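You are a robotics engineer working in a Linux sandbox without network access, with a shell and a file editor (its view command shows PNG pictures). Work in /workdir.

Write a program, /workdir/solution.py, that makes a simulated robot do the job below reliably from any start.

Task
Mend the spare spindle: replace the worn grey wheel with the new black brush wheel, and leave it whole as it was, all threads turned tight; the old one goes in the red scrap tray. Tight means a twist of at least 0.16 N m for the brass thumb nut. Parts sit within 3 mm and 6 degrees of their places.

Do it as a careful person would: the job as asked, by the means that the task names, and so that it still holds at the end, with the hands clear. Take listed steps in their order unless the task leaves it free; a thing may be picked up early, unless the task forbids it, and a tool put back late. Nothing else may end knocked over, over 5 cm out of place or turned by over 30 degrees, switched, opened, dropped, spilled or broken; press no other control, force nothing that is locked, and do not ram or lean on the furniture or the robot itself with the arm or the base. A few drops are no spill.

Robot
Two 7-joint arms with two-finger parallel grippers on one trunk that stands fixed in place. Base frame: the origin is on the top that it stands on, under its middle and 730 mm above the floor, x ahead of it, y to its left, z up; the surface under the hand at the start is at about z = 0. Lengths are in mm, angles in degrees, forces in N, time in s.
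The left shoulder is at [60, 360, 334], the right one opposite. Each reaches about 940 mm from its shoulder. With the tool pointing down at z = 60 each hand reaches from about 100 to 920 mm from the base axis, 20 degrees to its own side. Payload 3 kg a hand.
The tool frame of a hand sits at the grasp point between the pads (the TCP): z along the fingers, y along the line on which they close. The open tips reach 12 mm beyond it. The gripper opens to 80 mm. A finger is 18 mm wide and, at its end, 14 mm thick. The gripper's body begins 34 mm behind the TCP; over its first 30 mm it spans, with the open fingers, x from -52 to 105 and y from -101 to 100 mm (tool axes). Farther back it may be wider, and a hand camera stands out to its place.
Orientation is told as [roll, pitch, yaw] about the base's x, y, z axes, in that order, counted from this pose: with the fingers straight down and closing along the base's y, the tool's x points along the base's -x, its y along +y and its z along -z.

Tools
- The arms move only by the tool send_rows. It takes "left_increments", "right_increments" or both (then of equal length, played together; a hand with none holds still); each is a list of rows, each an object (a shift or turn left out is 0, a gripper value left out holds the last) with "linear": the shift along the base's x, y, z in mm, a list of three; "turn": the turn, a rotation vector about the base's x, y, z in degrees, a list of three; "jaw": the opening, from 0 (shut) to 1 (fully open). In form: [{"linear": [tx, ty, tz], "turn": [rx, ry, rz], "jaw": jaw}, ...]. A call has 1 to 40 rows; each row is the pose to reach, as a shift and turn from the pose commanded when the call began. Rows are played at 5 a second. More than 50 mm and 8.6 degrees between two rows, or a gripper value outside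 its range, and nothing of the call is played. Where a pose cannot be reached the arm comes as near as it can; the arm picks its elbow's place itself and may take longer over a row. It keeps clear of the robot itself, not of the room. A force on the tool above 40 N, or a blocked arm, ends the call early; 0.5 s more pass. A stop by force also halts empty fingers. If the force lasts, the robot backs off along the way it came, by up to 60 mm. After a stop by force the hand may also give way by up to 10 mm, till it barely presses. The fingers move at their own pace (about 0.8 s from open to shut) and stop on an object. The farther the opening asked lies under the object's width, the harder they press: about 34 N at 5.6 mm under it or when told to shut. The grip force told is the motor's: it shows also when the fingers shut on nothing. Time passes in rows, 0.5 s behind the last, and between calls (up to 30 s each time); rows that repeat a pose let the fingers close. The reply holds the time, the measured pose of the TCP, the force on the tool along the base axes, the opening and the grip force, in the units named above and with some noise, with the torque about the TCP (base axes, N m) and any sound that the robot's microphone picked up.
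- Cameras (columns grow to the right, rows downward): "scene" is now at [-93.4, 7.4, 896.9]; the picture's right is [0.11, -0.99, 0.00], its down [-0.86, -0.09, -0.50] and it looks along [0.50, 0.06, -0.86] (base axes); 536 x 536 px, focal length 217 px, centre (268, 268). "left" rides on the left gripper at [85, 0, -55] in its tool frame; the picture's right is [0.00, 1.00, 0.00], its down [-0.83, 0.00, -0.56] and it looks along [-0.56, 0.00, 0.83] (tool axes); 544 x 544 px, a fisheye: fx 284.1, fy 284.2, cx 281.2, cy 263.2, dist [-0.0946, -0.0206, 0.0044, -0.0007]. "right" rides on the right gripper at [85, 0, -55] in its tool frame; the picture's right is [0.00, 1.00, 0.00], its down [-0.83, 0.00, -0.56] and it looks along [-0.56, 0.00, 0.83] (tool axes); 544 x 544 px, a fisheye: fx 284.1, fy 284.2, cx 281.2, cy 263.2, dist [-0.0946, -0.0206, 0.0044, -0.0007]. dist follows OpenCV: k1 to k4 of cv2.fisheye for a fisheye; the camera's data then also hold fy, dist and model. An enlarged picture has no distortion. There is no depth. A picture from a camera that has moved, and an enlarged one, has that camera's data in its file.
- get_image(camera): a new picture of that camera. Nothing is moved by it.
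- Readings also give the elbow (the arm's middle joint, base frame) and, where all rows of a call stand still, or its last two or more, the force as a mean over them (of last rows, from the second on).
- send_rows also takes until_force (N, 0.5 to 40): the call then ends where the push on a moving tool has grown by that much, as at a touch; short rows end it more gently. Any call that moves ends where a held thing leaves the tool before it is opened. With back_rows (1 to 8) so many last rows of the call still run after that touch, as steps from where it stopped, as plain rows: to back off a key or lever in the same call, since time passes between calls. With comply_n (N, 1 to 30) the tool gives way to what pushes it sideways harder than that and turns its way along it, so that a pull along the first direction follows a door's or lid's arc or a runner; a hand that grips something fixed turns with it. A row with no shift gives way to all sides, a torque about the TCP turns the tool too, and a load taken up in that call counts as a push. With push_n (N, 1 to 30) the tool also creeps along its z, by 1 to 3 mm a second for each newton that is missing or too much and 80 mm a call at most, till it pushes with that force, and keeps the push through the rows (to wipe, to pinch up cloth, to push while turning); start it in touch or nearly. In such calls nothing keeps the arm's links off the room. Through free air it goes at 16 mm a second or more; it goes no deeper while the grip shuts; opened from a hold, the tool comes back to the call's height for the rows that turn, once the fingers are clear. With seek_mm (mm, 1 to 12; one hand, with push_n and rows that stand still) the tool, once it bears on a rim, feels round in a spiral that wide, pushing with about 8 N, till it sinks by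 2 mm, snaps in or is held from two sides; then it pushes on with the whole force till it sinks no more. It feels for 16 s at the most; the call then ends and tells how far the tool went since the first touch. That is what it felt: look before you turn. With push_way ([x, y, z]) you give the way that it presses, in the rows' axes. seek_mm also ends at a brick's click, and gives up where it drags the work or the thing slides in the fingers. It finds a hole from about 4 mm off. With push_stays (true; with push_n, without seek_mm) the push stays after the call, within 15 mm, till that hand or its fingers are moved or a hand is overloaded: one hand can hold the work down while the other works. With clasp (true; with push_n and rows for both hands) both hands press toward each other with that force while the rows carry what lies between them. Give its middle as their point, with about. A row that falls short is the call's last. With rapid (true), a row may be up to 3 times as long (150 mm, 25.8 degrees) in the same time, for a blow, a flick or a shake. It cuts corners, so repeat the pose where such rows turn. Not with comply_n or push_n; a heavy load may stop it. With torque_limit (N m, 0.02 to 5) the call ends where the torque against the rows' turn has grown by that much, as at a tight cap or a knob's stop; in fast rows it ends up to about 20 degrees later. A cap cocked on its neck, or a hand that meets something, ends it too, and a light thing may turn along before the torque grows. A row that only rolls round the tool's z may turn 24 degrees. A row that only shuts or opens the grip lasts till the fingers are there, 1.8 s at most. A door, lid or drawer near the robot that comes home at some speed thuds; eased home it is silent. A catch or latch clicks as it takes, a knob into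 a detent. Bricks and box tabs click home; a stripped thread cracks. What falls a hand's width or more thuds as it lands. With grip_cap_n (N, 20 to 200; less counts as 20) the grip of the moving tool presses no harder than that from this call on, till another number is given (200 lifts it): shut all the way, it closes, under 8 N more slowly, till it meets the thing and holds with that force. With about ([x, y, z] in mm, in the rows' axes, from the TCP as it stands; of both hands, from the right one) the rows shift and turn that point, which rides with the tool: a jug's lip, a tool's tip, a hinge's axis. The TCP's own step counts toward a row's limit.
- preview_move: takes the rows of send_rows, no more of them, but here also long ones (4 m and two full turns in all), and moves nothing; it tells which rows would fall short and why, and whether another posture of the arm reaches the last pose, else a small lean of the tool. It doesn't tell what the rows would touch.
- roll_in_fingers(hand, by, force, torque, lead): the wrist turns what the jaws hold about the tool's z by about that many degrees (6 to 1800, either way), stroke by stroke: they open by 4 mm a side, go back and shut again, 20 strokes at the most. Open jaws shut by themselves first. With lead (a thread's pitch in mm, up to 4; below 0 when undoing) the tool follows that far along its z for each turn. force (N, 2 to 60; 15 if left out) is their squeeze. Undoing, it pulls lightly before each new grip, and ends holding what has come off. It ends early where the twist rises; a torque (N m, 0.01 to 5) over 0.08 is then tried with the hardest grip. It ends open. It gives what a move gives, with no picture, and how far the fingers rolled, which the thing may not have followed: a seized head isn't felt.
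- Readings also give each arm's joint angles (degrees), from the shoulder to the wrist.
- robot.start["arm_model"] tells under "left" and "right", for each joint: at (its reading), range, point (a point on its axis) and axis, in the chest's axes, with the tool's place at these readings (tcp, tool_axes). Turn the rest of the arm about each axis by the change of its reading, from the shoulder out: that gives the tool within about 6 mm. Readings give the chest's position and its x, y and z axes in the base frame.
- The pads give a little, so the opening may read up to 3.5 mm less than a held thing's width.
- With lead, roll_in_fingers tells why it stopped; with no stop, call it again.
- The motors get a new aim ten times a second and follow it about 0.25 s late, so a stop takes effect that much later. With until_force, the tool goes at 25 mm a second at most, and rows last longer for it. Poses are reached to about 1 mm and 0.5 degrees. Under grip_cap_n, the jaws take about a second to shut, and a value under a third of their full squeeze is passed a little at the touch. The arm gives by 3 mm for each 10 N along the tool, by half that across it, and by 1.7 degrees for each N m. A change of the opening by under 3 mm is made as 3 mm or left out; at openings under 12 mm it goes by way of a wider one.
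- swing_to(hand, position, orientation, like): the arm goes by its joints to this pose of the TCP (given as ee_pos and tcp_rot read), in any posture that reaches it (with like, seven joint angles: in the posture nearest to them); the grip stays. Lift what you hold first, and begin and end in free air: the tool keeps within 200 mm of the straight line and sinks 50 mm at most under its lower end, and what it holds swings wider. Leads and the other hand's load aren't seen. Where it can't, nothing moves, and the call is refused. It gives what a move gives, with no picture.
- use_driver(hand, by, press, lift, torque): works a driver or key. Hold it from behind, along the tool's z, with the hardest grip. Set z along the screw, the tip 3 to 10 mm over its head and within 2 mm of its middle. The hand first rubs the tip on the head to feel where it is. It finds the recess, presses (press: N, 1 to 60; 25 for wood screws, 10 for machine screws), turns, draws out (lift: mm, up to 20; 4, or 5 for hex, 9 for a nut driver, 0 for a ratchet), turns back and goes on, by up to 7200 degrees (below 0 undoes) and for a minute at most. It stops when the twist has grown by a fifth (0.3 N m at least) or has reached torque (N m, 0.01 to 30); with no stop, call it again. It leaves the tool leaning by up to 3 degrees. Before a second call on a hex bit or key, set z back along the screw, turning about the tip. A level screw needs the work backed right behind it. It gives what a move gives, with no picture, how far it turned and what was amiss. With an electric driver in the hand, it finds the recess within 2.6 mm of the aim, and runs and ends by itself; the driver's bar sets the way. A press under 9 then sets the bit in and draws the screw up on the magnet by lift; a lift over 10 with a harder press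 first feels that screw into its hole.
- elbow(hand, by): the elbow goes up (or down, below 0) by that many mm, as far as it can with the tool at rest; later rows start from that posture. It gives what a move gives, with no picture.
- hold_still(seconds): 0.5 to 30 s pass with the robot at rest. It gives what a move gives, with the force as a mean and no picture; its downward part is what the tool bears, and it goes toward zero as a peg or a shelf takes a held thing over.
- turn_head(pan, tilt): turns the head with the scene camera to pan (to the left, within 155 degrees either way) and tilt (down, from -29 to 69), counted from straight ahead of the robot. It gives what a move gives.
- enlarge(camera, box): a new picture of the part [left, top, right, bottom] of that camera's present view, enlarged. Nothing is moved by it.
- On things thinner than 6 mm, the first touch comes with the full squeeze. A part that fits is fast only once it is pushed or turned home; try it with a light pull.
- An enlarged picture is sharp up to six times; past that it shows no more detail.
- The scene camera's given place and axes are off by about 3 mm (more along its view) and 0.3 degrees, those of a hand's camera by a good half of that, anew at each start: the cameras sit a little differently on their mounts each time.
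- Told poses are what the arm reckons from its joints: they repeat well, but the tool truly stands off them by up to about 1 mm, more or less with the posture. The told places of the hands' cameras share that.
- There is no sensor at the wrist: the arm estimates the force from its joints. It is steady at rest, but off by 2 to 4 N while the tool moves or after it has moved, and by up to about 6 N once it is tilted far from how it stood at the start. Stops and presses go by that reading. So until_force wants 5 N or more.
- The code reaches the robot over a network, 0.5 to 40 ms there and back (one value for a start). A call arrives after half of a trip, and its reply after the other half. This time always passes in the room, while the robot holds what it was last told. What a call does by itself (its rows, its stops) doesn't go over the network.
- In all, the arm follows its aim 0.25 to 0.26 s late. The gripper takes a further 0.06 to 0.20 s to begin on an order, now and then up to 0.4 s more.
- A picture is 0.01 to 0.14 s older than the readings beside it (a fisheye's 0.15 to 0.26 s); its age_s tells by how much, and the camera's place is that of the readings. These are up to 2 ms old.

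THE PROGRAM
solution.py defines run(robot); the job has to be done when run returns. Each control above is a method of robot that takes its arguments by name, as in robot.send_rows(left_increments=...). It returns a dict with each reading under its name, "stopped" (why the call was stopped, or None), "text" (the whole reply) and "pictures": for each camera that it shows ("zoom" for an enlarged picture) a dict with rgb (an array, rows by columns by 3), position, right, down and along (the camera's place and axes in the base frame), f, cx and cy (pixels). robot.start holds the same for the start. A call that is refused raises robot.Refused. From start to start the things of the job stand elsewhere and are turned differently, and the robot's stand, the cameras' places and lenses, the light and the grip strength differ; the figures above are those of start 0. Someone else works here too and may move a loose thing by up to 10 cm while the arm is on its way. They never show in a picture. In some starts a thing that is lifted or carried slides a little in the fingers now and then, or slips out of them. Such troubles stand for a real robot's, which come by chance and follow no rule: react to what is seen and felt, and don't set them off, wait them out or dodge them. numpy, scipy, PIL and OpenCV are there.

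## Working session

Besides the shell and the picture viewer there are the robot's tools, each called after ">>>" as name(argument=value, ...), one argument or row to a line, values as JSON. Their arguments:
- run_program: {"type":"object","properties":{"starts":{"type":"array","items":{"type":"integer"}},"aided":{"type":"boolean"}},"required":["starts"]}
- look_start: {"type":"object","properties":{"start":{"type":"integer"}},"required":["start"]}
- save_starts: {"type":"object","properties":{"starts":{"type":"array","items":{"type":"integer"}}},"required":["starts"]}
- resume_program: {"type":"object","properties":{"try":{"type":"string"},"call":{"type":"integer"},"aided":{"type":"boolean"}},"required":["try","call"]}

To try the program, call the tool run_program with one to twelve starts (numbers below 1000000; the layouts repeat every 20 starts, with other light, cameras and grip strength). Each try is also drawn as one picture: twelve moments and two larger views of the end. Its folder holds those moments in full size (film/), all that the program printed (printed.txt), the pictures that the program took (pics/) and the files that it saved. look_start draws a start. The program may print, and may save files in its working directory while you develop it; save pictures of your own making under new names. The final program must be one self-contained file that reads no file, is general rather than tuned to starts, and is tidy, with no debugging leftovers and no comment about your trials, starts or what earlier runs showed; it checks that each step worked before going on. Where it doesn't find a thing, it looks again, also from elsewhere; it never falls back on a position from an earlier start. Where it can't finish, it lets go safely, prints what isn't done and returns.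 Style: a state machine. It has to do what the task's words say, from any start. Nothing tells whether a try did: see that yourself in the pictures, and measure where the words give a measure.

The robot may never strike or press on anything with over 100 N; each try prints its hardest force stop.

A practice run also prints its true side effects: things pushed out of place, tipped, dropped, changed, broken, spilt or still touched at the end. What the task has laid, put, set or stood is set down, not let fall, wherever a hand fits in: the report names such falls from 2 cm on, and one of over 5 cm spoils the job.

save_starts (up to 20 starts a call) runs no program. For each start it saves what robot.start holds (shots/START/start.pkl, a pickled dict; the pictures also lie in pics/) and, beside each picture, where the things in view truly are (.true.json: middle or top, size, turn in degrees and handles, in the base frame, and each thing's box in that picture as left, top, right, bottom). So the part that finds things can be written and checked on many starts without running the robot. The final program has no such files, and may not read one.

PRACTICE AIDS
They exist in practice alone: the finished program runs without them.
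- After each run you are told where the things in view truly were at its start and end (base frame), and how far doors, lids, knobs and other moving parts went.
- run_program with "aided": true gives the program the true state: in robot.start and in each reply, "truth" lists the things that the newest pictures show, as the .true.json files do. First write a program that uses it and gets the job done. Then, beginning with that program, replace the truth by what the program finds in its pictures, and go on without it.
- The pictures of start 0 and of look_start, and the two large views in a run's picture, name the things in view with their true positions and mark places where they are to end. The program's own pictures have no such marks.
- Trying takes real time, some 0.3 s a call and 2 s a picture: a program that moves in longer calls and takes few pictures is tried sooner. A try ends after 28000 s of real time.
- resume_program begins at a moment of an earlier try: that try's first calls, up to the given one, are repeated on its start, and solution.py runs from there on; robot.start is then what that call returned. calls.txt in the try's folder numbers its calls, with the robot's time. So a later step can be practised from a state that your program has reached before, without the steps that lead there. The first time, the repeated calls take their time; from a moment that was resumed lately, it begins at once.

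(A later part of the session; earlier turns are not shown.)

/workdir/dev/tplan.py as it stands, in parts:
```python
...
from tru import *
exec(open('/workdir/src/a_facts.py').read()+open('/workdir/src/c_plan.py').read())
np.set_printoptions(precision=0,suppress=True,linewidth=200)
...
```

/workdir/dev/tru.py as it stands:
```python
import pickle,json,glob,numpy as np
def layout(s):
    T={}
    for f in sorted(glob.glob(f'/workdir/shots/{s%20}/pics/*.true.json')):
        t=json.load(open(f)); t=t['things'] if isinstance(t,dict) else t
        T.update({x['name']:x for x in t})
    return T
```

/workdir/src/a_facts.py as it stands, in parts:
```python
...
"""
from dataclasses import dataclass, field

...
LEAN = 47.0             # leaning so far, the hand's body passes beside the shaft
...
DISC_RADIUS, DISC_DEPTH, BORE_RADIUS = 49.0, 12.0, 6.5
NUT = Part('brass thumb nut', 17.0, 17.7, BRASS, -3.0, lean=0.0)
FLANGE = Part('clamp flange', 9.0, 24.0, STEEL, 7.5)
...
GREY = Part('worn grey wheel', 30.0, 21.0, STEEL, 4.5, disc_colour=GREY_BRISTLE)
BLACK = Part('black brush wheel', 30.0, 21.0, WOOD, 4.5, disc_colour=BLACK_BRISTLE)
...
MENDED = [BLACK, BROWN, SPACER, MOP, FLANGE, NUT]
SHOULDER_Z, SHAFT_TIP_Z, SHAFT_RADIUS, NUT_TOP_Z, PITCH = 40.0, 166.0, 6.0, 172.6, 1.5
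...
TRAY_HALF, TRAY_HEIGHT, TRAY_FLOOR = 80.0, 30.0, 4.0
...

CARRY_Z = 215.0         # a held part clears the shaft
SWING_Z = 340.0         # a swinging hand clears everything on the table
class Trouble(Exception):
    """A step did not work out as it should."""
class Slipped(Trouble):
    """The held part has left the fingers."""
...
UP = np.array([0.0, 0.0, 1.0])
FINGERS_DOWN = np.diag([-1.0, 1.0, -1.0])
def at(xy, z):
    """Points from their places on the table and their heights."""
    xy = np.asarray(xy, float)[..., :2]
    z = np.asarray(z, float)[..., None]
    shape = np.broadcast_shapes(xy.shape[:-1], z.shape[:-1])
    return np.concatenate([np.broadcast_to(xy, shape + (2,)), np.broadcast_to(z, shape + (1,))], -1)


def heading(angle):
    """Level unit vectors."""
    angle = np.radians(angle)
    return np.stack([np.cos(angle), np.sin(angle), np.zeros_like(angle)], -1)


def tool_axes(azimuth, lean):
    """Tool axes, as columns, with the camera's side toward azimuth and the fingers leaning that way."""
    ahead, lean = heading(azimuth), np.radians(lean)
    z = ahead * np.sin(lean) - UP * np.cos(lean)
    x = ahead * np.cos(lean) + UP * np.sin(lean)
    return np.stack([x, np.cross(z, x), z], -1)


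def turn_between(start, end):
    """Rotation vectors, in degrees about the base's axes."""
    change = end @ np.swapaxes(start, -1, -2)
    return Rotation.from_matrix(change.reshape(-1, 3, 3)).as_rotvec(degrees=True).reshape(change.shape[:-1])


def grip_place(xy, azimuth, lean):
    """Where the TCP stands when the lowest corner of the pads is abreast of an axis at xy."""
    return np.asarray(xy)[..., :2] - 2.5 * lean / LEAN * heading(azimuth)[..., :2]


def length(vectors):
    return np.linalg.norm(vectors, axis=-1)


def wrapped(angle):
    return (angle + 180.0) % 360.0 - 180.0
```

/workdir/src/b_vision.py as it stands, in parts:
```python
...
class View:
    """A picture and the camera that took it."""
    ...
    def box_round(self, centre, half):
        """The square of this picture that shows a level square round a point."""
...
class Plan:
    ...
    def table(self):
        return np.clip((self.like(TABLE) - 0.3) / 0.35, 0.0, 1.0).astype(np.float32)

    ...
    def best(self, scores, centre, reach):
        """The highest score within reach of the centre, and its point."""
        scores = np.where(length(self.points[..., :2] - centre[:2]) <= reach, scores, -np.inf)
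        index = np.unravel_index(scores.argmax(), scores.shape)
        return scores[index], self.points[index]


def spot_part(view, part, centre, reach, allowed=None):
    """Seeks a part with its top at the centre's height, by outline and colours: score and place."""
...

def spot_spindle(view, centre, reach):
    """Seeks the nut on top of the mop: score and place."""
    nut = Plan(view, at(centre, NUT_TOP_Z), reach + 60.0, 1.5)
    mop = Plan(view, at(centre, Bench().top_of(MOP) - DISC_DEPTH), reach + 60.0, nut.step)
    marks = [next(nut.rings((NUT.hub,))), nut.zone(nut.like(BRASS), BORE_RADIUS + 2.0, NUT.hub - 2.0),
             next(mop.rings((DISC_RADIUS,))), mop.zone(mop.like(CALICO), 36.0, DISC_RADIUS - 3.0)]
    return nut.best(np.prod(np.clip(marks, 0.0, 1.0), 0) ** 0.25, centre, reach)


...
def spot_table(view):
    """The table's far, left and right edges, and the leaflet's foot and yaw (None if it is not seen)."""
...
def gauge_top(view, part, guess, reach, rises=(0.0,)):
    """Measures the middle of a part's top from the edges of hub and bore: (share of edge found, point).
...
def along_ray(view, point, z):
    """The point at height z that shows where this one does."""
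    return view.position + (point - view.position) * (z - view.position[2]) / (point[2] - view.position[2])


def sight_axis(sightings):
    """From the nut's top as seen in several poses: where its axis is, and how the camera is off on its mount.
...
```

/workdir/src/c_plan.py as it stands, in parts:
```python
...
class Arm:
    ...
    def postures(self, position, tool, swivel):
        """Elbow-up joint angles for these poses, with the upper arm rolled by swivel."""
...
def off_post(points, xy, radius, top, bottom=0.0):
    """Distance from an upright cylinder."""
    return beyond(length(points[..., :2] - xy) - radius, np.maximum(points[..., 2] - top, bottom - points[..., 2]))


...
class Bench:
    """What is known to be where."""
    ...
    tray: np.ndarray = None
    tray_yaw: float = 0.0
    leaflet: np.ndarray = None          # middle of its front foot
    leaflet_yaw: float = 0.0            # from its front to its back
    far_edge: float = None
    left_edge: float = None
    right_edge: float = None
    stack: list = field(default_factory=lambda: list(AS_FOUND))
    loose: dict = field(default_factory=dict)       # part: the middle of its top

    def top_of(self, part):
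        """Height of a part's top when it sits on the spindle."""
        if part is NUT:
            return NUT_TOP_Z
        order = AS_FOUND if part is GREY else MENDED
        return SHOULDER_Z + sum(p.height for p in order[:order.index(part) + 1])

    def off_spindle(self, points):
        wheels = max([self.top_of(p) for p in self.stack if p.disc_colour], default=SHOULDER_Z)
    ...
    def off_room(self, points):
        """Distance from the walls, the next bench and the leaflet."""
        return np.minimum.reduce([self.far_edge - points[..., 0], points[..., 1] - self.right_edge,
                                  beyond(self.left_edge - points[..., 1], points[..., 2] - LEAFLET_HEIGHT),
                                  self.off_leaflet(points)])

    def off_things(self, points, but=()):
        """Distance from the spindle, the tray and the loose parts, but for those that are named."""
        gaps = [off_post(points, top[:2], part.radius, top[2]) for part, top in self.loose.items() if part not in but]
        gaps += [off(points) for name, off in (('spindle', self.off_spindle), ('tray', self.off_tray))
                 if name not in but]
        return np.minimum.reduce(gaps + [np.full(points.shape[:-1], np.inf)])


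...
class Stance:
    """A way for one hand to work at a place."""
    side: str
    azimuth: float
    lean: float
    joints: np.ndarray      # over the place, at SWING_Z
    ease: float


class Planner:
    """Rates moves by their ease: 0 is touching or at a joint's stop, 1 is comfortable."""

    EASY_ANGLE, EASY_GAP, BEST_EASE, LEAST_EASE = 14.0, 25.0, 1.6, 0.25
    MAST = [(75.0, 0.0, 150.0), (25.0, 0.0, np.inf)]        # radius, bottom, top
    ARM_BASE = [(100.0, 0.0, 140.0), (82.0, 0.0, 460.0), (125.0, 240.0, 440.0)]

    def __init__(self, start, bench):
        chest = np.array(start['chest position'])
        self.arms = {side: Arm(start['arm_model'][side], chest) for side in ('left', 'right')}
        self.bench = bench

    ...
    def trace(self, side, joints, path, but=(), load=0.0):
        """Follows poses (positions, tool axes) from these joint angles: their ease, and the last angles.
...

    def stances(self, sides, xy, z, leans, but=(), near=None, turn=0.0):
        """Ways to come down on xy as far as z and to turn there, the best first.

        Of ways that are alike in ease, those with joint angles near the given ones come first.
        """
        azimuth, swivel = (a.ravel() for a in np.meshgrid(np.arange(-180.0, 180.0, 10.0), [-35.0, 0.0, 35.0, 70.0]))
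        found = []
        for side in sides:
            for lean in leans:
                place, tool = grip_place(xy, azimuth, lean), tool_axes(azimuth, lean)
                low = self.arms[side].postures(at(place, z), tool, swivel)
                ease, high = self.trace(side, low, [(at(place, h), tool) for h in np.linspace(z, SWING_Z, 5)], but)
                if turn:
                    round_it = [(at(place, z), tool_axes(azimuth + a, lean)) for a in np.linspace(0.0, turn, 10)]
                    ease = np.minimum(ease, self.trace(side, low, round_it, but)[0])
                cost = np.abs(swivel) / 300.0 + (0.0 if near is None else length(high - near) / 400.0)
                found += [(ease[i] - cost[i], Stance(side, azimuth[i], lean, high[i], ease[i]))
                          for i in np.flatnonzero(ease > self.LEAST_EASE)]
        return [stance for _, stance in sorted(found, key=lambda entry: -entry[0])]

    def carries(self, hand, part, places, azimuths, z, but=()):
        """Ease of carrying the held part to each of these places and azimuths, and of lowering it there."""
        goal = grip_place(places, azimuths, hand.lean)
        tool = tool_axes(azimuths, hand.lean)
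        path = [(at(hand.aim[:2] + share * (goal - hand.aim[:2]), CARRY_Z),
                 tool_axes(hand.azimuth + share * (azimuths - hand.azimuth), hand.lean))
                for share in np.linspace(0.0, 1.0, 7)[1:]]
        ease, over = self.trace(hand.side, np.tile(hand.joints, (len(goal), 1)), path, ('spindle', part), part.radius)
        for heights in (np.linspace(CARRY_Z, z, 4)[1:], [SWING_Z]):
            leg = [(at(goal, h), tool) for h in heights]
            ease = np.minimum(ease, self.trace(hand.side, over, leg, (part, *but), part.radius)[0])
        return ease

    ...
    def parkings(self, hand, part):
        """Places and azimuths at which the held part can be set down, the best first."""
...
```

```bash
cd /workdir && sed -i "s/'brass thumb nut', 17.0, 17.7,/'brass thumb nut', 17.0, 17.55,/" src/a_facts.py && python3 - <<'E'
s=open('src/c_plan.py').read()
s=s.replace("""    joints: np.ndarray      # over the place, at SWING_Z
    ease: float
""","""    aside: np.ndarray       # from the place to where the hand rises past CARRY_Z
    joints: np.ndarray      # up there, at SWING_Z
    ease: float
""")
a=s.index("    def stances("); b=s.index("    def carries(")
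s=s[:a]+'''    def stances(self, sides, xy, z, leans, but=(), near=None, turn=0.0):
        """Ways to come down on xy as far as z and to turn there, the best first.

        Of ways that are alike in ease, those with joint angles near the given ones come first. Beside a shoulder,
        the hand may come in from farther out.
        """
        azimuth, swivel = (a.ravel() for a in np.meshgrid(np.arange(-180.0, 180.0, 10.0), [-35.0, 0.0, 35.0, 70.0]))
        outward = min((xy[:2] - arm.shoulder for arm in self.arms.values()), key=length)
        asides = [np.zeros(2)]
        if length(outward) < 300.0 and 'spindle' not in but:
            asides += [far * (outward / length(outward) + [ahead, 0.0]) for far, ahead in ((60.0, 0.0), (60.0, 1.0))]
        found = []
        for side, lean, aside in itertools.product(sides, leans, asides):
            place, tool = grip_place(xy, azimuth, lean), tool_axes(azimuth, lean)
            low = self.arms[side].postures(at(place, z), tool, swivel)
            rise = [at(place, z)] + [at(place + share * aside, z + HOVER + share * (CARRY_Z - z - HOVER))
                                     for share in np.linspace(0.0, 1.0, 4)] + [at(place + aside, SWING_Z)]
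            ease, high = self.trace(side, low, [(position, tool) for position in rise], but)
            if turn:
                round_it = [(at(place, z), tool_axes(azimuth + a, lean)) for a in np.linspace(0.0, turn, 10)]
                ease = np.minimum(ease, self.trace(side, low, round_it, but)[0])
            cost = np.abs(swivel) / 300.0 + length(aside) / 400.0 + (0.0 if near is None else length(high - near) / 400.0)
            found += [(ease[i] - cost[i], Stance(side, azimuth[i], lean, aside, high[i], ease[i]))
                      for i in np.flatnonzero(ease > self.LEAST_EASE)]
        return [stance for _, stance in sorted(found, key=lambda entry: -entry[0])]

'''+s[b:]
s=s.replace("14.0, 25.0, 1.6, 0.25","14.0, 25.0, 1.6, 0.15")
open('src/c_plan.py','w').write(s)
s=open('src/a_facts.py').read()
s=s.replace("from dataclasses import","import itertools\nfrom collections import Counter\nfrom dataclasses import")
s=s.replace("CARRY_Z = 215.0 ","HOVER = 45.0            # over a grip, for a last look\nCARRY_Z = 215.0 ")
open('src/a_facts.py','w').write(s)
E
python3 dev/tplan.py | grep -A1 '^\(0\|12\|17\|19\|6\) ' | cut -c1-200
cat > src/d_hand.py <<'E'

# ---------------------------------------------------------------------------- moving

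class Link:
    """Calls the robot and keeps its newest readings."""

    def __init__(self, robot):
        self.robot, self.readings = robot, dict(robot.start)

    def call(self, name, **arguments):
        try:
            reply = getattr(self.robot, name)(**arguments)
        except self.robot.Refused as refusal:
            raise Trouble(f'{name} was refused ({refusal})') from refusal
        self.readings.update(reply)
        return reply

    def picture(self, camera, box=None):
        if box is None:
            return self.call('get_image', camera=camera)['pictures'][camera]
        return self.call('enlarge', camera=camera, box=box)['pictures']['zoom']


class Hand:
    """One hand and its camera. Its commanded pose is a place (aim), an azimuth and a lean."""

    ROW_TURN, ROW_ROLL, MOST_ROWS = 8.0, 23.0, 40
    FREE_STEP, CARRY_STEP, SLIDE_STEP, TOUCH_STEP = 40.0, 25.0, 5.0, 1.5
    REST_JOINTS = [0.0, -25.0, 0.0, 125.0, 0.0, 80.0, 0.0]

    def __init__(self, link, side):
        self.link, self.side = link, side
        self.held = None
        self.resting = False
        self.azimuth = 0.0
        self.lean = float(np.degrees(np.arccos(np.clip(-self.tool[2, 2], -1.0, 1.0))))
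        self.take_stock()
        self.lens = link.robot.start['pictures'][side]
        view = View(self.lens)
        self.mount = (view.position - self.position) @ self.tool, view.axes @ self.tool
        self.camera_shift = np.zeros(3)

    def reading(self, name):
        return np.array(self.link.readings[f'{self.side}_{name}'], float)

    position = property(lambda self: self.reading('ee_pos'))
    joints = property(lambda self: self.reading('joint angles'))
    width = property(lambda self: float(self.reading('width')))
    force = property(lambda self: self.reading('ft_force'))

    @property
    def tool(self):
        return Rotation.from_euler('xyz', self.reading('tcp_rot'), degrees=True).as_matrix() @ FINGERS_DOWN

    def take_stock(self):
        """Takes the measured pose as the commanded one, as the robot does after a stop."""
        self.aim, self.aim_tool = self.position, self.tool
        self.azimuth += wrapped(np.degrees(np.arctan2(self.tool[0, 1], -self.tool[1, 1])) - self.azimuth)

    def grips(self, part):
        return -4.0 < self.width - 2.0 * part.hub < 2.5

    def check_hold(self, reply):
        if self.held and not self.grips(self.held):
            part, self.held = self.held, None
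            self.take_stock()
            raise Slipped(f'the {part.name} slipped out', part)

    def rows(self, poses):
        return [{'linear': (position - self.aim).tolist(),
                 'turn': turn_between(self.aim_tool, tool_axes(azimuth, self.lean)).tolist()}
                for position, azimuth in poses]

    def path(self, targets, step, turn=ROW_TURN):
        """Poses, a step apart, along straight lines through the targets (place, azimuth)."""
        poses, (position, azimuth) = [], (self.aim, self.azimuth)
        for goal, facing in targets:
            count = int(np.ceil(max(length(goal - position) / step, abs(facing - azimuth) / turn, 1e-6)))
            poses += [(position + share * (goal - position), azimuth + share * (facing - azimuth))
                      for share in np.arange(1, count + 1) / count]
            position, azimuth = goal, facing
        return poses

    def play(self, poses, jaw=None, **options):
        """Plays the poses, and tells why the robot stopped short of the last, if it did."""
        self.resting = False
        for first in range(0, len(poses), self.MOST_ROWS):
            batch = poses[first:first + self.MOST_ROWS]
            rows = [row if jaw is None else {**row, 'jaw': jaw} for row in self.rows(batch)]
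            start = self.aim
            reply = self.link.call('send_rows', **{f'{self.side}_increments': rows}, **options)
            self.check_hold(reply)
            self.aim, self.azimuth = batch[-1]
            self.aim_tool = tool_axes(self.azimuth, self.lean)
            if reply['stopped']:
                if 'as far along as the tool got' in reply['stopped']:
                    way = (self.aim - start) / length(self.aim - start)
                    self.aim = start + way * ((self.position - start) @ way)
                else:
                    self.azimuth = batch[len(batch) // 2][1]
                    self.take_stock()
                return reply['stopped']
            if 'push_n' in options:
                self.aim = at(self.aim, self.position[2])
            if length(self.position - self.aim) > 7.0 or length(turn_between(self.tool, self.aim_tool)) > 4.0:
                self.take_stock()
                raise Trouble(f'the {self.side} hand fell short of its pose')
        return None

    def travel(self, *targets, jaw=None):
        """Goes through free air, by places or by pairs of a place and an azimuth."""
        targets = [target if isinstance(target, tuple) else (target, self.azimuth) for target in targets]
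        stopped = self.play(self.path(targets, self.CARRY_STEP if self.held else self.FREE_STEP), jaw)
        if stopped:
            raise Trouble(f'the {self.side} hand was stopped on its way ({stopped})')
        self.aim = self.aim + 0.3 * (self.position - self.aim)

    def feel_to(self, z, force, step):
        """Goes straight up or down, unless it meets this force. Tells whether it got there."""
        return not self.play(self.path([(at(self.aim, z), self.azimuth)], step), until_force=force)

    def roll(self, angle, rise=0.0, jaw=None, pivot=None, turn=ROW_ROLL, **options):
        """Turns the upright tool round its own axis or round an upright one at the pivot."""
        poses = self.path([(self.aim + rise * UP, self.azimuth + angle)], self.FREE_STEP, turn)
        if pivot is not None:
            arm = at(self.aim, 0.0) - at(pivot, 0.0)
            poses = [(position - arm + Rotation.from_euler('z', azimuth - self.azimuth, degrees=True).apply(arm), azimuth)
                     for position, azimuth in poses]
        return self.play(poses, jaw, **options)

    def set_jaw(self, jaw):
        if jaw > 0.0:
            self.held = None
        self.play([(self.aim, self.azimuth)] * 2, jaw)

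    def take(self, part):
        """Shuts the fingers, and tells whether they hold something as wide as the part."""
        self.set_jaw(0.0)
        self.held = part if self.grips(part) else None
        return self.held is part

    def can_follow(self, *targets):
        rows = self.rows(self.path(targets, 120.0, 30.0))
        return not any('fall short' in name for name in
                       self.link.call('preview_move', **{f'{self.side}_increments': rows}))

    def swing(self, position, azimuth, lean, joints):
        tool = tool_axes(azimuth, lean)
        angles = Rotation.from_matrix(tool @ FINGERS_DOWN).as_euler('xyz', degrees=True)
        reply = self.link.call('swing_to', hand=self.side, position=position.tolist(), orientation=angles.tolist(),
                               like=[float(angle) for angle in joints])
        self.resting, self.azimuth, self.lean = False, azimuth, lean
        self.take_stock()
        self.check_hold(reply)
        if reply['stopped'] or length(self.position - position) > 7.0:
            raise Trouble(f'the {self.side} hand did not swing to its pose')
        self.aim, self.aim_tool, self.azimuth = position, tool, azimuth

    def rest(self):
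        """Swings out of the way, and out of the head camera's view of the table."""
        if not self.resting:
            self.swing(np.array([430.0, 400.0 if self.side == 'left' else -400.0, 470.0]), 180.0, 0.0, self.REST_JOINTS)
            self.resting = True

    def look(self, centre, half):
        """An enlarged view of a level square round a point."""
        self.check_hold(self.link.call('hold_still', seconds=0.5))
        right, down, along = self.mount[1] @ self.tool.T
        whole = View({**self.lens, 'position': self.position + self.tool @ self.mount[0],
                      'right': right, 'down': down, 'along': along}, self.tool @ self.camera_shift)
        return View(self.link.picture(self.side, whole.box_round(centre, half)), self.tool @ self.camera_shift)

E
cat > src/e_job.py <<'E'

# ---------------------------------------------------------------------------- the job

class Job:
    """The state machine. Each state is a method that does one step, checks it, and returns the next state."""

    SURE, GAUGED = 0.45, 0.5        # least score of a thing that is spotted, least share of a gauged edge
    MOST_TROUBLES, MOST_STEPS = 7, 250
    STROKE, TWIST = 270.0, 0.3

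    def __init__(self, robot):
        self.link, self.bench = Link(robot), Bench()
        self.planner = Planner(robot.start, self.bench)
        self.hands = {side: Hand(self.link, side) for side in ('left', 'right')}
        self.main = self.hand = self.hands['left']
        self.part = None                # the part that is being dealt with
        self.stance = {}                # at the spindle, by lean
        self.axis = {}                  # the shaft's, as the main hand sees it, by lean
        self.aside = np.zeros(2)
        self.firm = True                # the held part sits squarely in the fingers
        self.scrapped = self.tight = self.inspected = False
        self.troubles = Counter()

    def run(self):
        state = self.survey
        for _ in range(self.MOST_STEPS):
            try:
                state = state()
            except Trouble as trouble:
                print(f'{state.__name__}: {trouble.args[0]}')
                state = self.after_trouble(state, trouble)
            if state is None:
                break
        self.finish()

    def after_trouble(self, state, trouble):
        self.troubles[state, self.part] += 1
        if self.troubles[state, self.part] > self.MOST_TROUBLES:
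            return None
        if isinstance(trouble, Slipped):
            self.bench.loose.pop(trouble.args[1], None)
        return self.recover

    # ---- helpers

    def clear_up(self, hand, z=CARRY_Z):
        """Rises clear of whatever the hand is at."""
        if hand.aim[2] < CARRY_Z - 1.0:
            hover = at(hand.aim, min(hand.aim[2] + HOVER, CARRY_Z))
            hand.travel(hover, at(hand.aim[:2] + self.aside, CARRY_Z))
            self.aside = np.zeros(2)
        if hand.aim[2] < z - 1.0:
            hand.travel(at(hand.aim, z))

    def rest_arms(self, but=None):
        for hand in self.hands.values():
            if hand is not but and not hand.resting:
                self.clear_up(hand, SWING_Z)
                hand.rest()

    def stand(self, stances, xy, z):
        """Takes up the first stance from which the robot agrees to come down to z, and waits at CARRY_Z."""
        for stance in stances[:3] + stances[3:24:3]:
            hand = self.hand = self.hands[stance.side]
            self.rest_arms(but=hand)
            self.clear_up(hand, SWING_Z)
            place = grip_place(xy, stance.azimuth, stance.lean)
            try:
                hand.swing(at(place + stance.aside, SWING_Z), stance.azimuth, stance.lean, stance.joints)
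            except Slipped:
                raise
            except Trouble:
                continue
            way = [at(place + stance.aside, CARRY_Z), at(place, min(z + HOVER, CARRY_Z)), at(place, z)]
            if hand.can_follow(*[(point, stance.azimuth) for point in way]):
                hand.travel(way[0], jaw=None if hand.held else 1.0)
                return stance
        raise Trouble('no stance reaches the place')

    def stand_at_spindle(self, lean):
        """Brings the main hand over the shaft, always in the same stance for a lean."""
        low = self.bench.top_of(BLACK) + BLACK.grip if lean else NUT_TOP_Z + NUT.grip
        stances = [self.stance[lean]] if lean in self.stance else self.planner.stances(
            ['left'], self.bench.spindle, low, [lean], ('spindle',), turn=0.0 if lean else self.STROKE)
        self.stance[lean] = self.stand(stances, self.axis.get(lean, self.bench.spindle), low)

    def gauge(self, part, guess, reach, rises=(0.0,)):
        """Looks closely at a part's top: the view and the top's middle, or None for that."""
        view = self.hand.look(guess, part.hub + reach + 6.0)
        share, top = gauge_top(view, part, guess, reach, rises)
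        return view, top if share > self.GAUGED else None

    def gauge_nut(self):
        """The height of the top of the nut on its thread."""
        _, top = self.gauge(NUT, at(self.axis[NUT.lean], NUT_TOP_Z), 5.0, np.arange(-2.0, 13.0, 2.0))
        if top is None or length(top[:2] - self.axis[NUT.lean]) > 4.0:
            raise Trouble('the nut is not seen on the shaft')
        return top[2]

    def gauge_held(self):
        """From the TCP to the middle of the held part's top, or None if that is not seen."""
        hand, part = self.hand, self.hand.held
        usual = at(-grip_place(np.zeros(2), hand.azimuth, hand.lean), -part.grip)
        _, top = self.gauge(part, hand.position + usual, 9.0, np.arange(-8.0, 5.0, 2.0))
        return None if top is None else top - hand.position

    def out_in_the_open(self, part):
        """A test for places at which this part could lie, so that nothing else is taken for it."""
        def allowed(points):
            ground = at(points, 0.0)
            others = self.bench.off_things(ground + 10.0 * UP, (part, 'tray', 'spindle'))
            return (self.bench.off_room(ground) > 0.0) & (others > 0.0) & (length(points[..., :2] - self.bench.spindle) > 30.0)
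        return allowed

    def head_views(self):
        """The whole table as the head sees it past the resting arms."""
        self.rest_arms()
        self.link.call('turn_head', pan=0.0, tilt=66.0)
        self.link.call('hold_still', seconds=0.5)
        return View(self.link.picture('scene'))

    def head_tiles(self, whole):
        for y in (-130.0, 260.0, -480.0):
            centre = np.array([330.0, y, 0.0])
            yield centre, View(self.link.picture('scene', whole.box_round(centre, 300.0)))

    # ---- states

    def survey(self):
        """Finds the table, the leaflet, the tray, the spindle and the new wheel."""
        bench, whole = self.bench, self.head_views()
        (bench.far_edge, bench.left_edge, bench.right_edge), (bench.leaflet, bench.leaflet_yaw) = spot_table(whole)
        score, tray, yaw = spot_tray(whole, np.array([350.0, 0.0, TRAY_HEIGHT / 2]), 600.0)
        if score < self.SURE:
            raise Trouble('the scrap tray is not seen')
        bench.tray, bench.tray_yaw = tray[:2], yaw
        tiles = list(self.head_tiles(whole))
        score, spindle = max((spot_spindle(view, centre, 330.0, lambda points: bench.off_room(at(points, 0.0)) > 30.0)
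                              for centre, view in tiles), key=lambda entry: entry[0])
        if score < 0.3:
            raise Trouble('the spindle is not seen')
        bench.spindle = spindle[:2]
        self.spot_in(tiles, BLACK)
        return self.sight_shaft

    def spot_in(self, tiles, part):
        score, top = max((spot_part(view, part, at(centre, part.height), 400.0, self.out_in_the_open(part))
                          for centre, view in tiles), key=lambda entry: entry[0])
        if score > self.SURE:
            self.bench.loose[part] = top
        return score > self.SURE

    def sight_shaft(self):
        """Looks at the nut from several sides, for the shaft's axis and for the camera's place on the hand."""
        hand, bench = self.main, self.bench
        hand.camera_shift = np.zeros(3)
        self.stand_at_spindle(NUT.lean)
        view, top = self.gauge(NUT, at(bench.spindle, NUT_TOP_Z), 28.0, (-4.0, 0.0, 4.0))
        if top is None:
            raise Trouble('the nut is not seen')
        bench.spindle = along_ray(view, top, NUT_TOP_Z)[:2]
        sightings = []
        for height, turn in ((60.0, 0.0), (60.0, 180.0), (18.0, 0.0), (18.0, -180.0)):
            if turn:
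                hand.roll(turn)
            else:
                hand.travel(at(bench.spindle, NUT_TOP_Z + height))
            view, top = self.gauge(NUT, at(bench.spindle, NUT_TOP_Z), 16.0, (-6.0, -3.0, 0.0, 3.0, 6.0))
            if top is None:
                raise Trouble('the nut is not seen')
            sightings.append((view, hand.tool, top))
        bench.spindle, hand.camera_shift = sight_axis(sightings)
        self.stand_at_spindle(LEAN)
        hand.travel(at(hand.aim, NUT_TOP_Z + 20.0))
        view, top = self.gauge(NUT, at(bench.spindle, NUT_TOP_Z), 6.0)
        if top is None or length(top - at(bench.spindle, NUT_TOP_Z)) > 4.0:
            raise Trouble('the views of the nut disagree')
        self.axis = {NUT.lean: bench.spindle, LEAN: along_ray(view, top, NUT_TOP_Z)[:2]}
        return self.choose

    def choose(self):
        """Picks the next step from what is where."""
        stack, hand = self.bench.stack, self.hand
        rebuilding = stack == MENDED[:len(stack)] and self.scrapped
        if hand.held is GREY:
            return self.scrap
        if hand.held:
            fits = hand is self.main and hand.lean == hand.held.lean and self.firm
            if not (rebuilding and hand.held is MENDED[len(stack)] and fits):
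                return self.park
            return self.start_nut if hand.held is NUT else self.put_on
        if stack != MENDED[:len(stack)]:
            self.part = stack[-1]
            return self.undo_nut if self.part is NUT else self.take_off
        if stack != MENDED or not self.scrapped:
            self.part = MENDED[len(stack)] if self.scrapped else GREY
            return self.pick_up if self.part in self.bench.loose else self.search
        if not self.tight:
            return self.tighten
        return None if self.inspected else self.inspect

    def undo_nut(self):
        """Turns the nut up its thread, stroke by stroke, till a light pull lifts it."""
        hand, axis = self.main, self.axis[NUT.lean]
        self.stand_at_spindle(NUT.lean)
        top, rise = self.gauge_nut(), PITCH * self.STROKE / 360.0
        hand.travel(at(axis, top + 16.0), jaw=0.65)
        if not hand.feel_to(top + NUT.grip, 10.0, hand.SLIDE_STEP):
            raise Trouble('the fingers met something beside the nut')
        while top < SHAFT_TIP_Z + NUT.height + 3.0:
            if not hand.take(NUT):
                raise Trouble('the fingers missed the nut')
            hand.held = None
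            if hand.roll(self.STROKE, rise):
                raise Trouble('the stroke was stopped')
            top += rise
            if top > SHAFT_TIP_Z + NUT.height - 4.0:
                if hand.feel_to(top + NUT.grip + 5.0, 6.0, 1.0):
                    return self.lift_off()
                hand.play([(at(axis, top + NUT.grip), hand.azimuth)])
            hand.set_jaw(0.65)
            hand.roll(-self.STROKE)
        raise Trouble('the nut has not come free')

    def take_off(self):
        """Grips the uppermost part by its hub and draws it up the shaft."""
        hand, part = self.main, self.part
        self.stand_at_spindle(LEAN)
        z = self.bench.top_of(part) + part.grip
        hand.travel(at(grip_place(self.axis[LEAN], hand.azimuth, LEAN), SHAFT_TIP_Z + 22.0))
        if not hand.feel_to(z, 12.0, hand.SLIDE_STEP) and hand.position[2] > z + 2.0:
            raise Trouble('the hand met something beside the shaft')
        if not hand.take(part):
            raise Trouble(f'the fingers missed the {part.name}')
        return self.lift_off()

    def lift_off(self):
        hand, part = self.main, self.bench.stack.pop()
        hand.held = part
        if not self.slide(SHAFT_TIP_Z + part.height + part.grip + 6.0):
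            hand.set_jaw(1.0)
            self.bench.stack.append(part)
            raise Trouble(f'the {part.name} sticks on the shaft')
        self.clear_up(hand)
        return self.choose

    def slide(self, z):
        """Slides the held part along the shaft, and gives way sideways where it rubs."""
        hand = self.hand
        for _ in range(4):
            if hand.feel_to(z, 14.0, hand.SLIDE_STEP):
                return True
            hand.play([(hand.aim + at(np.clip(0.1 * hand.force, -1.0, 1.0), 0.0), hand.azimuth)])
        return False

    def carry_to(self, options, z):
        """Carries the held part to the first (place, azimuth) at which the robot agrees to lower it to z."""
        hand = self.hand
        for place, azimuth in options[:3] + options[3:60:6]:
            goal = grip_place(place, azimuth, hand.lean)
            if hand.can_follow((at(goal, CARRY_Z), azimuth), (at(goal, z), azimuth)):
                hand.travel((at(goal, CARRY_Z), azimuth))
                return place
        return None

    def set_down(self, floor):
        """Lowers the held part till it stands, lets go and rises. Tells whether it got down to the floor."""
        hand, part = self.hand, self.hand.held
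        z = floor + part.height + part.grip
        hand.travel(at(hand.aim, z + 45.0))
        if hand.feel_to(z + 6.0, 8.0, hand.SLIDE_STEP):
            hand.feel_to(z - 0.5, 6.0, hand.TOUCH_STEP)
        down = hand.position[2] < z + 13.0
        if down:
            hand.set_jaw(1.0)
        self.clear_up(hand)
        return down

    def park(self):
        """Stands the held part on a free place of the table."""
        hand, part = self.hand, self.hand.held
        options = self.planner.parkings(hand, part)
        place = self.carry_to(options, part.height + part.grip)
        if place is None:
            raise Trouble(f'no free place for the {part.name} is in reach')
        if not self.set_down(0.0):
            self.bench.taken.append(place)
            raise Trouble('something lies on the place')
        self.bench.loose[part] = at(place, part.height)
        self.see_loose(part)
        return self.choose

    def see_loose(self, part, reach=130.0):
        """Looks for a part round the place where it was last known. Tells how far from there it is."""
        known = self.bench.loose.pop(part)
        score, top = spot_part(self.hand.look(known, reach + 30.0), part, known, reach, self.out_in_the_open(part))
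        if score < self.SURE:
            raise Trouble(f'the {part.name} is not where it was')
        self.bench.loose[part] = top
        return length(top - known)

    def see_tray(self):
        """Looks for the tray round the place where it was last known. Tells how far from there it is."""
        known = at(self.bench.tray, TRAY_HEIGHT - 5.0)
        self.hand.check_hold(self.link.call('hold_still', seconds=0.5))
        view = View(self.link.picture(self.hand.side), self.hand.tool @ self.hand.camera_shift)
        score, tray, yaw = spot_tray(view, known, 130.0)
        if score < 0.35:
            raise Trouble('the scrap tray is not where it was')
        self.bench.tray, self.bench.tray_yaw = tray[:2], yaw
        return length(tray - known)

    def scrap(self):
        """Lays the worn wheel in the tray."""
        hand, bench = self.hand, self.bench
        z = TRAY_FLOOR + GREY.height + GREY.grip
        azimuths = hand.azimuth + np.arange(-180.0, 181.0, 15.0)
        ease = self.planner.carries(hand, GREY, np.tile(bench.tray, (len(azimuths), 1)), azimuths, z, ('tray',))
        order = np.argsort(np.abs(azimuths - hand.azimuth) / 400.0 - ease)
        if self.carry_to([(bench.tray, azimuths[i]) for i in order if ease[i] > Planner.LEAST_EASE], z) is None:
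            self.stand(self.planner.stances([hand.side], bench.tray, z, [hand.lean], ('tray', GREY)), bench.tray, z)
        hand.travel(at(grip_place(bench.tray, hand.azimuth, hand.lean), z + 46.0))
        if self.see_tray() > 25.0:
            self.clear_up(hand)
            return self.scrap
        hand.travel(at(grip_place(bench.tray, hand.azimuth, hand.lean), z + 45.0))
        if not self.set_down(TRAY_FLOOR):
            raise Trouble('the worn wheel met something over the tray')
        bench.loose[GREY] = at(bench.tray, TRAY_FLOOR + GREY.height)
        self.see_loose(GREY)
        self.see_tray()
        self.scrapped = self.in_tray(bench.loose[GREY])
        return self.choose

    def in_tray(self, top):
        offset = at(top[:2] - self.bench.tray, 0.0)
        return max(abs(offset @ heading(self.bench.tray_yaw + turn)) for turn in (0.0, 90.0)) < TRAY_HALF - DISC_RADIUS + 4.0

    def pick_up(self):
        """Takes a part from the table, with the main hand as it is to be fitted if that can be done."""
        part, bench = self.part, self.bench
        top = bench.loose[part]
        z, near = top[2] + part.grip, self.stance[part.lean].joints
        stances = self.planner.stances(['left'], top, z, [part.lean], (part,), near)
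        if not stances or stances[0].ease < 0.4 or self.troubles[self.pick_up, part] > 2:
            stances = self.planner.stances(self.hands, top, z, {part.lean, part.lean / 2, 0.0}, (part,))
        stance = self.stand(stances, top[:2], z)
        hand = self.hand
        if self.see_loose(part) > 25.0:
            return self.pick_up
        self.aside, top = stance.aside, bench.loose[part]
        hand.travel(at(grip_place(top, hand.azimuth, hand.lean), z + HOVER))
        view, seen = self.gauge(part, top, 12.0, (-4.0, 0.0, 4.0))
        if seen is None:
            raise Trouble(f'the {part.name} is not under the hand')
        if hand is self.main and abs(seen[2] - top[2]) > 2.5:
            top = at(seen, seen[2])
        else:
            top = along_ray(view, seen, top[2])
        hand.travel(at(grip_place(top, hand.azimuth, hand.lean), top[2] + part.grip + 25.0))
        if hand.feel_to(top[2] + part.grip + 4.0, 8.0, hand.SLIDE_STEP):
            hand.feel_to(top[2] + part.grip, 6.0, hand.TOUCH_STEP)
        if hand.position[2] > top[2] + part.grip + 3.0 or not hand.take(part):
            raise Trouble(f'the fingers missed the {part.name}')
        del bench.loose[part]
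        self.firm = True
        self.clear_up(hand)
        return self.choose

    def carry_to_spindle(self, azimuth, z):
        """Brings the held part over the shaft, with the hand facing as given but for whole turns."""
        hand, axis = self.main, self.axis[self.main.lean]
        azimuths = hand.azimuth + wrapped(azimuth - hand.azimuth) + np.array([0.0, -360.0, 360.0])
        ease = self.planner.carries(hand, hand.held, np.tile(axis, (3, 1)), azimuths, z, ('spindle',))
        if ease.max() < 0.3 or self.carry_to([(axis, azimuths[ease.argmax()])], z) is None:
            self.stand_at_spindle(hand.lean)
            if abs(wrapped(azimuth - hand.azimuth)) > 1.0:
                hand.roll(self.STROKE, turn=hand.ROW_TURN)

    def over_shaft(self):
        """Sets the held part's bore just over the shaft's tip. Gives the way from the TCP to its top, or None."""
        hand, part = self.main, self.main.held
        offset = self.gauge_held()
        usual = at(-grip_place(np.zeros(2), hand.azimuth, hand.lean), -part.grip)
        if offset is None or length(offset - usual) > 4.5:
            self.firm = False
            return None
        hand.travel(at(self.axis[hand.lean], SHAFT_TIP_Z + part.height + 4.0) - offset)
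        return offset

    def put_on(self):
        """Slides the held part down the shaft to its seat."""
        hand, part = self.main, self.main.held
        self.carry_to_spindle(self.stance[LEAN].azimuth, self.bench.top_of(part) + part.grip)
        offset = self.over_shaft()
        if offset is None:
            return self.park
        over, seat = hand.aim, self.bench.top_of(part) - offset[2]
        for nudge in [np.zeros(3), *(1.5 * heading(np.arange(0.0, 360.0, 90.0)))]:
            hand.travel(over + nudge)
            if hand.feel_to(over[2] - 12.0, 7.0, hand.TOUCH_STEP):
                break
            hand.travel(at(hand.aim, over[2]))
        else:
            self.firm = False
            raise Trouble(f'the {part.name} does not go over the shaft')
        if self.slide(seat + 4.0):
            hand.feel_to(seat - 1.0, 6.0, hand.TOUCH_STEP)
        if hand.position[2] > seat + 8.0:
            self.firm = False
            raise Trouble(f'the {part.name} sticks on the shaft')
        hand.set_jaw(1.0)
        self.bench.stack.append(part)
        hand.travel(at(hand.aim, max(hand.aim[2] + 15.0, SHAFT_TIP_Z)))
        _, top = self.gauge(part, at(self.axis[LEAN], self.bench.top_of(part)), 4.0, (0.0, 3.0, 6.0))
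        if top is not None and top[2] > self.bench.top_of(part) + 3.0:
            print(f'the {part.name} looks {top[2] - self.bench.top_of(part):.1f} mm high')
        self.clear_up(hand)
        return self.choose

    def start_nut(self):
        """Sets the nut on the shaft and turns it till a light pull no longer lifts it."""
        hand, axis = self.main, self.axis[NUT.lean]
        self.carry_to_spindle(self.stance[NUT.lean].azimuth + self.STROKE, NUT_TOP_Z + NUT.grip)
        if self.over_shaft() is None:
            return self.park
        hand.feel_to(hand.aim[2] - 8.0, 5.0, 1.0)
        hand.roll(-self.STROKE, pivot=axis, turn=12.0, push_n=5.0)
        if hand.feel_to(hand.aim[2] + 5.0, 6.0, 1.0):
            raise Trouble('the thread has not caught')
        hand.set_jaw(0.65)
        self.bench.stack.append(NUT)
        return self.choose

    def tighten(self):
        """Runs the nut down, and twists it till the wrist has felt the twist twice over."""
        hand, axis = self.main, self.axis[NUT.lean]
        self.stand_at_spindle(NUT.lean)
        top, fall = self.gauge_nut(), PITCH * self.STROKE / 360.0
        hand.travel(at(axis, top + 16.0), jaw=0.65)
        if not hand.feel_to(top + NUT.grip, 10.0, hand.SLIDE_STEP):
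            raise Trouble('the fingers met something beside the nut')
        while top - fall > NUT_TOP_Z:
            hand.roll(self.STROKE)
            if not hand.take(NUT):
                raise Trouble('the fingers missed the nut')
            hand.held = None
            if hand.roll(-self.STROKE, -fall):
                raise Trouble('the stroke was stopped')
            top -= fall
            hand.set_jaw(0.65)
        felt = 0
        for _ in range(8):
            reply = self.link.call('roll_in_fingers', hand=hand.side, by=180.0, force=40.0, torque=self.TWIST, lead=PITCH)
            hand.take_stock()
            felt = felt + 1 if 'twist' in (reply['stopped'] or '') else 0
            if felt == 2:
                self.tight = True
                hand.set_jaw(1.0)
                return self.choose
        raise Trouble('the nut has not come tight')

    def inspect(self):
        """Checks that the nut is as low as it was, and that the worn wheel is still in the tray."""
        self.stand_at_spindle(NUT.lean)
        excess = self.gauge_nut() - NUT_TOP_Z
        print(f'the nut stands {excess:+.1f} mm from where it stood')
        self.inspected = True
        return self.choose

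    def search(self):
        """Looks for a part that is not where it was known to be."""
        if self.spot_in(self.head_tiles(self.head_views()), self.part):
            return self.choose
        raise Trouble(f'the {self.part.name} is not seen')

    def recover(self):
        """Gets the hand clear after a step that went wrong."""
        hand = self.hand
        if not hand.held:
            hand.set_jaw(1.0)
        if hand.aim[2] < CARRY_Z - 20.0:
            self.slide(min(hand.aim[2] + 150.0, CARRY_Z) if length(hand.aim[:2] - self.bench.spindle) < 20.0 else hand.aim[2] + 15.0)
        self.clear_up(hand)
        if self.bench.spindle is None:
            return self.survey
        return self.choose if self.axis else self.sight_shaft

    def finish(self):
        """Puts down what is held, takes the hands clear, and tells what is not done."""
        try:
            if self.hand.held:
                self.park()
            self.rest_arms()
        except Trouble as trouble:
            print(f'finish: {trouble.args[0]}')
        undone = [f'the {part.name} is not on the spindle' for part in MENDED if part not in self.bench.stack]
        undone += ['the worn wheel is not in the tray'] * (not self.scrapped) + ['the nut is not tight'] * (not self.tight)
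        print('Not done: ' + '; '.join(undone) if undone else 'The spindle is mended.')


def run(robot):
    Job(robot).run()
E
python3 - <<'E'
s=open('/workdir/src/b_vision.py').read()
s=s.replace("def spot_spindle(view, centre, reach):","def spot_spindle(view, centre, reach, allowed):")
s=s.replace("return nut.best(np.prod(np.clip(marks, 0.0, 1.0), 0) ** 0.25, centre, reach)","return nut.best(np.prod(np.clip(marks, 0.0, 1.0), 0) ** 0.25 * allowed(nut.points), centre, reach)")
open('/workdir/src/b_vision.py','w').write(s)
s=open('/workdir/src/c_plan.py').read()
s=s.replace("# part: the middle of its top\n","# part: the middle of its top\n    taken: list = field(default_factory=list)       # places where something unknown was felt\n")
s=s.replace("""        gaps += [off(points) for name""","""        gaps += [off_post(points, xy, DISC_RADIUS, TRAY_HEIGHT) for xy in self.taken]
        gaps += [off(points) for name""")
open('/workdir/src/c_plan.py','w').write(s)
E
cat > dev/dbg.py <<'E'


# ======== development harness ========
import time as _time, pickle as _pickle, traceback as _tb, builtins as _b
_LOG=open('log.txt','w'); _T={}; _N=[0]; _J=[None]; _DATA=[]
np.set_printoptions(precision=1,suppress=True,linewidth=200)
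def _log(*a): _b.print(*a,file=_LOG,flush=True)
def print(*a): _b.print(*a); _log('!!',*a)
def _true(name):
    t=_T.get(name)
    return None if t is None else (np.array([*t['centre'][:2],t['foot_top_z'][1]]),t['tilt'])
_call=Link.call
def _dcall(self,name,**k):
    _N[0]+=1
    try: r=_call(self,name,**k)
    except Trouble as e: _log('  #%d'%_N[0],name,'REFUSED',e); _N[0]-=0; raise
    t=r.get('truth')
    if t and r.get('pictures'):
        _T.update({x['name']:x for x in (t['things'] if isinstance(t,dict) else t)})
    if name in('send_rows','swing_to','roll_in_fingers'):
        side=k.get('hand') or ('left' if 'left_increments' in k else 'right')
        ex=[l for l in r['text'].split('\n') if not l.startswith(('left_','right_','chest','head','clock','left joints','right joints','taken'))]
        opt={a:b for a,b in k.items() if a in('until_force','push_n','torque_limit','seek_mm')}
        _log('  #%d %.0fs %s %s'%(_N[0],r['clock'],name[:4],side[0]),opt or '','p',r[side+'_ee_pos'],'F',r[side+'_ft_force'],'w',r[side+'_width'],'ff',r[side+'_finger_force'],'q',[round(x) for x in r[side+'_joint angles']] if name=='swing_to' else '',' | '.join(e[:170] for e in ex))
    elif name=='preview_move' and any('short' in x for x in r): _log('  #%d preview'%_N[0],r['text'][:200])
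    return r
Link.call=_dcall
def _wrap_seen(name):
    f=globals()[name]
    def g(view,part,centre,*a,**k):
        t=_time.process_time(); out=f(view,part,centre,*a,**k); tr=_true(part.name)
        _log('    %s #%d %s %.2f'%(name,_N[0],part.name,out[0]),out[1],'err',tr and out[1]-tr[0],'tilt',tr and tr[1],'%.1fs'%(_time.process_time()-t))
        _DATA.append(dict(f=name,call=_N[0],part=part.name,pic={a:b for a,b in view.picture.items() if a!='rgb'},pos=view.position,centre=centre,args=[x for x in a if not callable(x)],out=out,truth=dict(_T),state=_J[0].now,held=bool(_J[0].hand.held),tool=_J[0].hand.tool,tcp=_J[0].hand.position))
        return out
    globals()[name]=g
_wrap_seen('gauge_top'); _wrap_seen('spot_part')
_st=spot_tray
def spot_tray(view,centre,reach):
    out=_st(view,centre,reach); t=_T.get('spindle scrap')
    _log('    spot_tray #%d %.2f'%(_N[0],out[0]),out[1],out[2],'err',t and out[1][:2]-t['top'][:2]); return out
def _wrap_state(name):
    f=getattr(Job,name)
    def g(self):
        self.now=name; _log('== %s %s t=%.0f call %d'%(name,self.part and self.part.name,self.link.readings['clock'],_N[0])); return f(self)
    g.__name__=name; setattr(Job,name,g)
for _n in 'survey sight_shaft undo_nut take_off park scrap pick_up put_on start_nut tighten inspect search recover finish'.split(): _wrap_state(_n)
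def run(robot):
    j=_J[0]=Job(robot); j.now=''
    try: j.run()
    except Exception: _b.print(_tb.format_exc()[-900:]); _log(_tb.format_exc())
    _pickle.dump(_DATA,open('data.pkl','wb'))
E
cat > dev/build.sh <<'E'
#!/bin/bash
cd /workdir; cat src/[a-z]_*.py > solution.py
if [ "$1" = dbg ]; then cat dev/dbg.py >> solution.py; fi
python3 -c "import ast;ast.parse(open('solution.py').read())" && wc -l solution.py
E
chmod +x dev/build.sh; dev/build.sh dbg; python3 -m pyflakes solution.py 2>&1 | head
```

```text
0 [185. -45.] nut l az-90 l0 e1.07 q[ 106.  -26.  -31.  140.  -14.   63. -185.]  tilt l az-180 l47 e1.60 q[ 58.  -7.  -3. 128.  37.  90.  45.] 
     black [ 199. -290.] l az160 l47 e0.68 q[ 62.  48.  -0.  48.  34. 118.  48.]  any l az160 l47 e0.68 q[ 62.  48.  -0.  48.  34. 118.  48.] 1.7s
--
6 [ 235. -195.] nut l az-90 l0 e0.52 q[  73.    5.   -0.  110.   -0.   64. -197.]  tilt l az-180 l47 e1.60 q[60. 19. -1. 95. 39. 94. 51.] 
     black [ 307. -368.] l az-150 l47 e1.11 q[62. 43. -3. 62. 50. 80. 79.]  any l az-160 l25 e1.60 q[65. 50. -1. 43. 26. 89. 83.] 1.7s
--
12 [235.   5.] nut l az-50 l0 e1.02 q[  64.  -27.    0.  145.    0.   62. -166.]  tilt l az-180 l47 e1.60 q[ 49.  -8.  -2. 129.  32.  94.  39.] 
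     black [ 111. -218.] l az-150 l47 e0.66 q[ 73.  -2. -10. 126.  53.  66.  65.]  any l az-150 l47 e0.66 q[ 73.  -2. -10. 126.  53.  66.  65.] 1.6s
--
17 [ 235. -195.] nut l az-90 l0 e0.51 q[  72.    6.    0.  110.   -0.   64. -197.]  tilt l az-180 l47 e1.60 q[60. 19. -1. 95. 39. 94. 51.] 
     black [ 337. -343.] NONE  any l az-160 l25 e1.33 q[63. 46. -1. 50. 26. 88. 80.] 1.7s
--
19 [ 285. -145.] nut l az-70 l0 e1.60 q[  66.    1.    0.  117.   -0.   63. -184.]  tilt l az-130 l47 e1.60 q[ 59.  -3.  -4. 128.  57.  57.  71.] 
     black [ 252. -357.] l az-160 l47 e0.68 q[65. 40. -2. 65. 48. 84. 74.]  any r az-140 l47 e1.18 q[-89.  71. 123. 147. -29. 133.  33.] 1.6s
1340 solution.py
python3.13: No module named pyflakes
```

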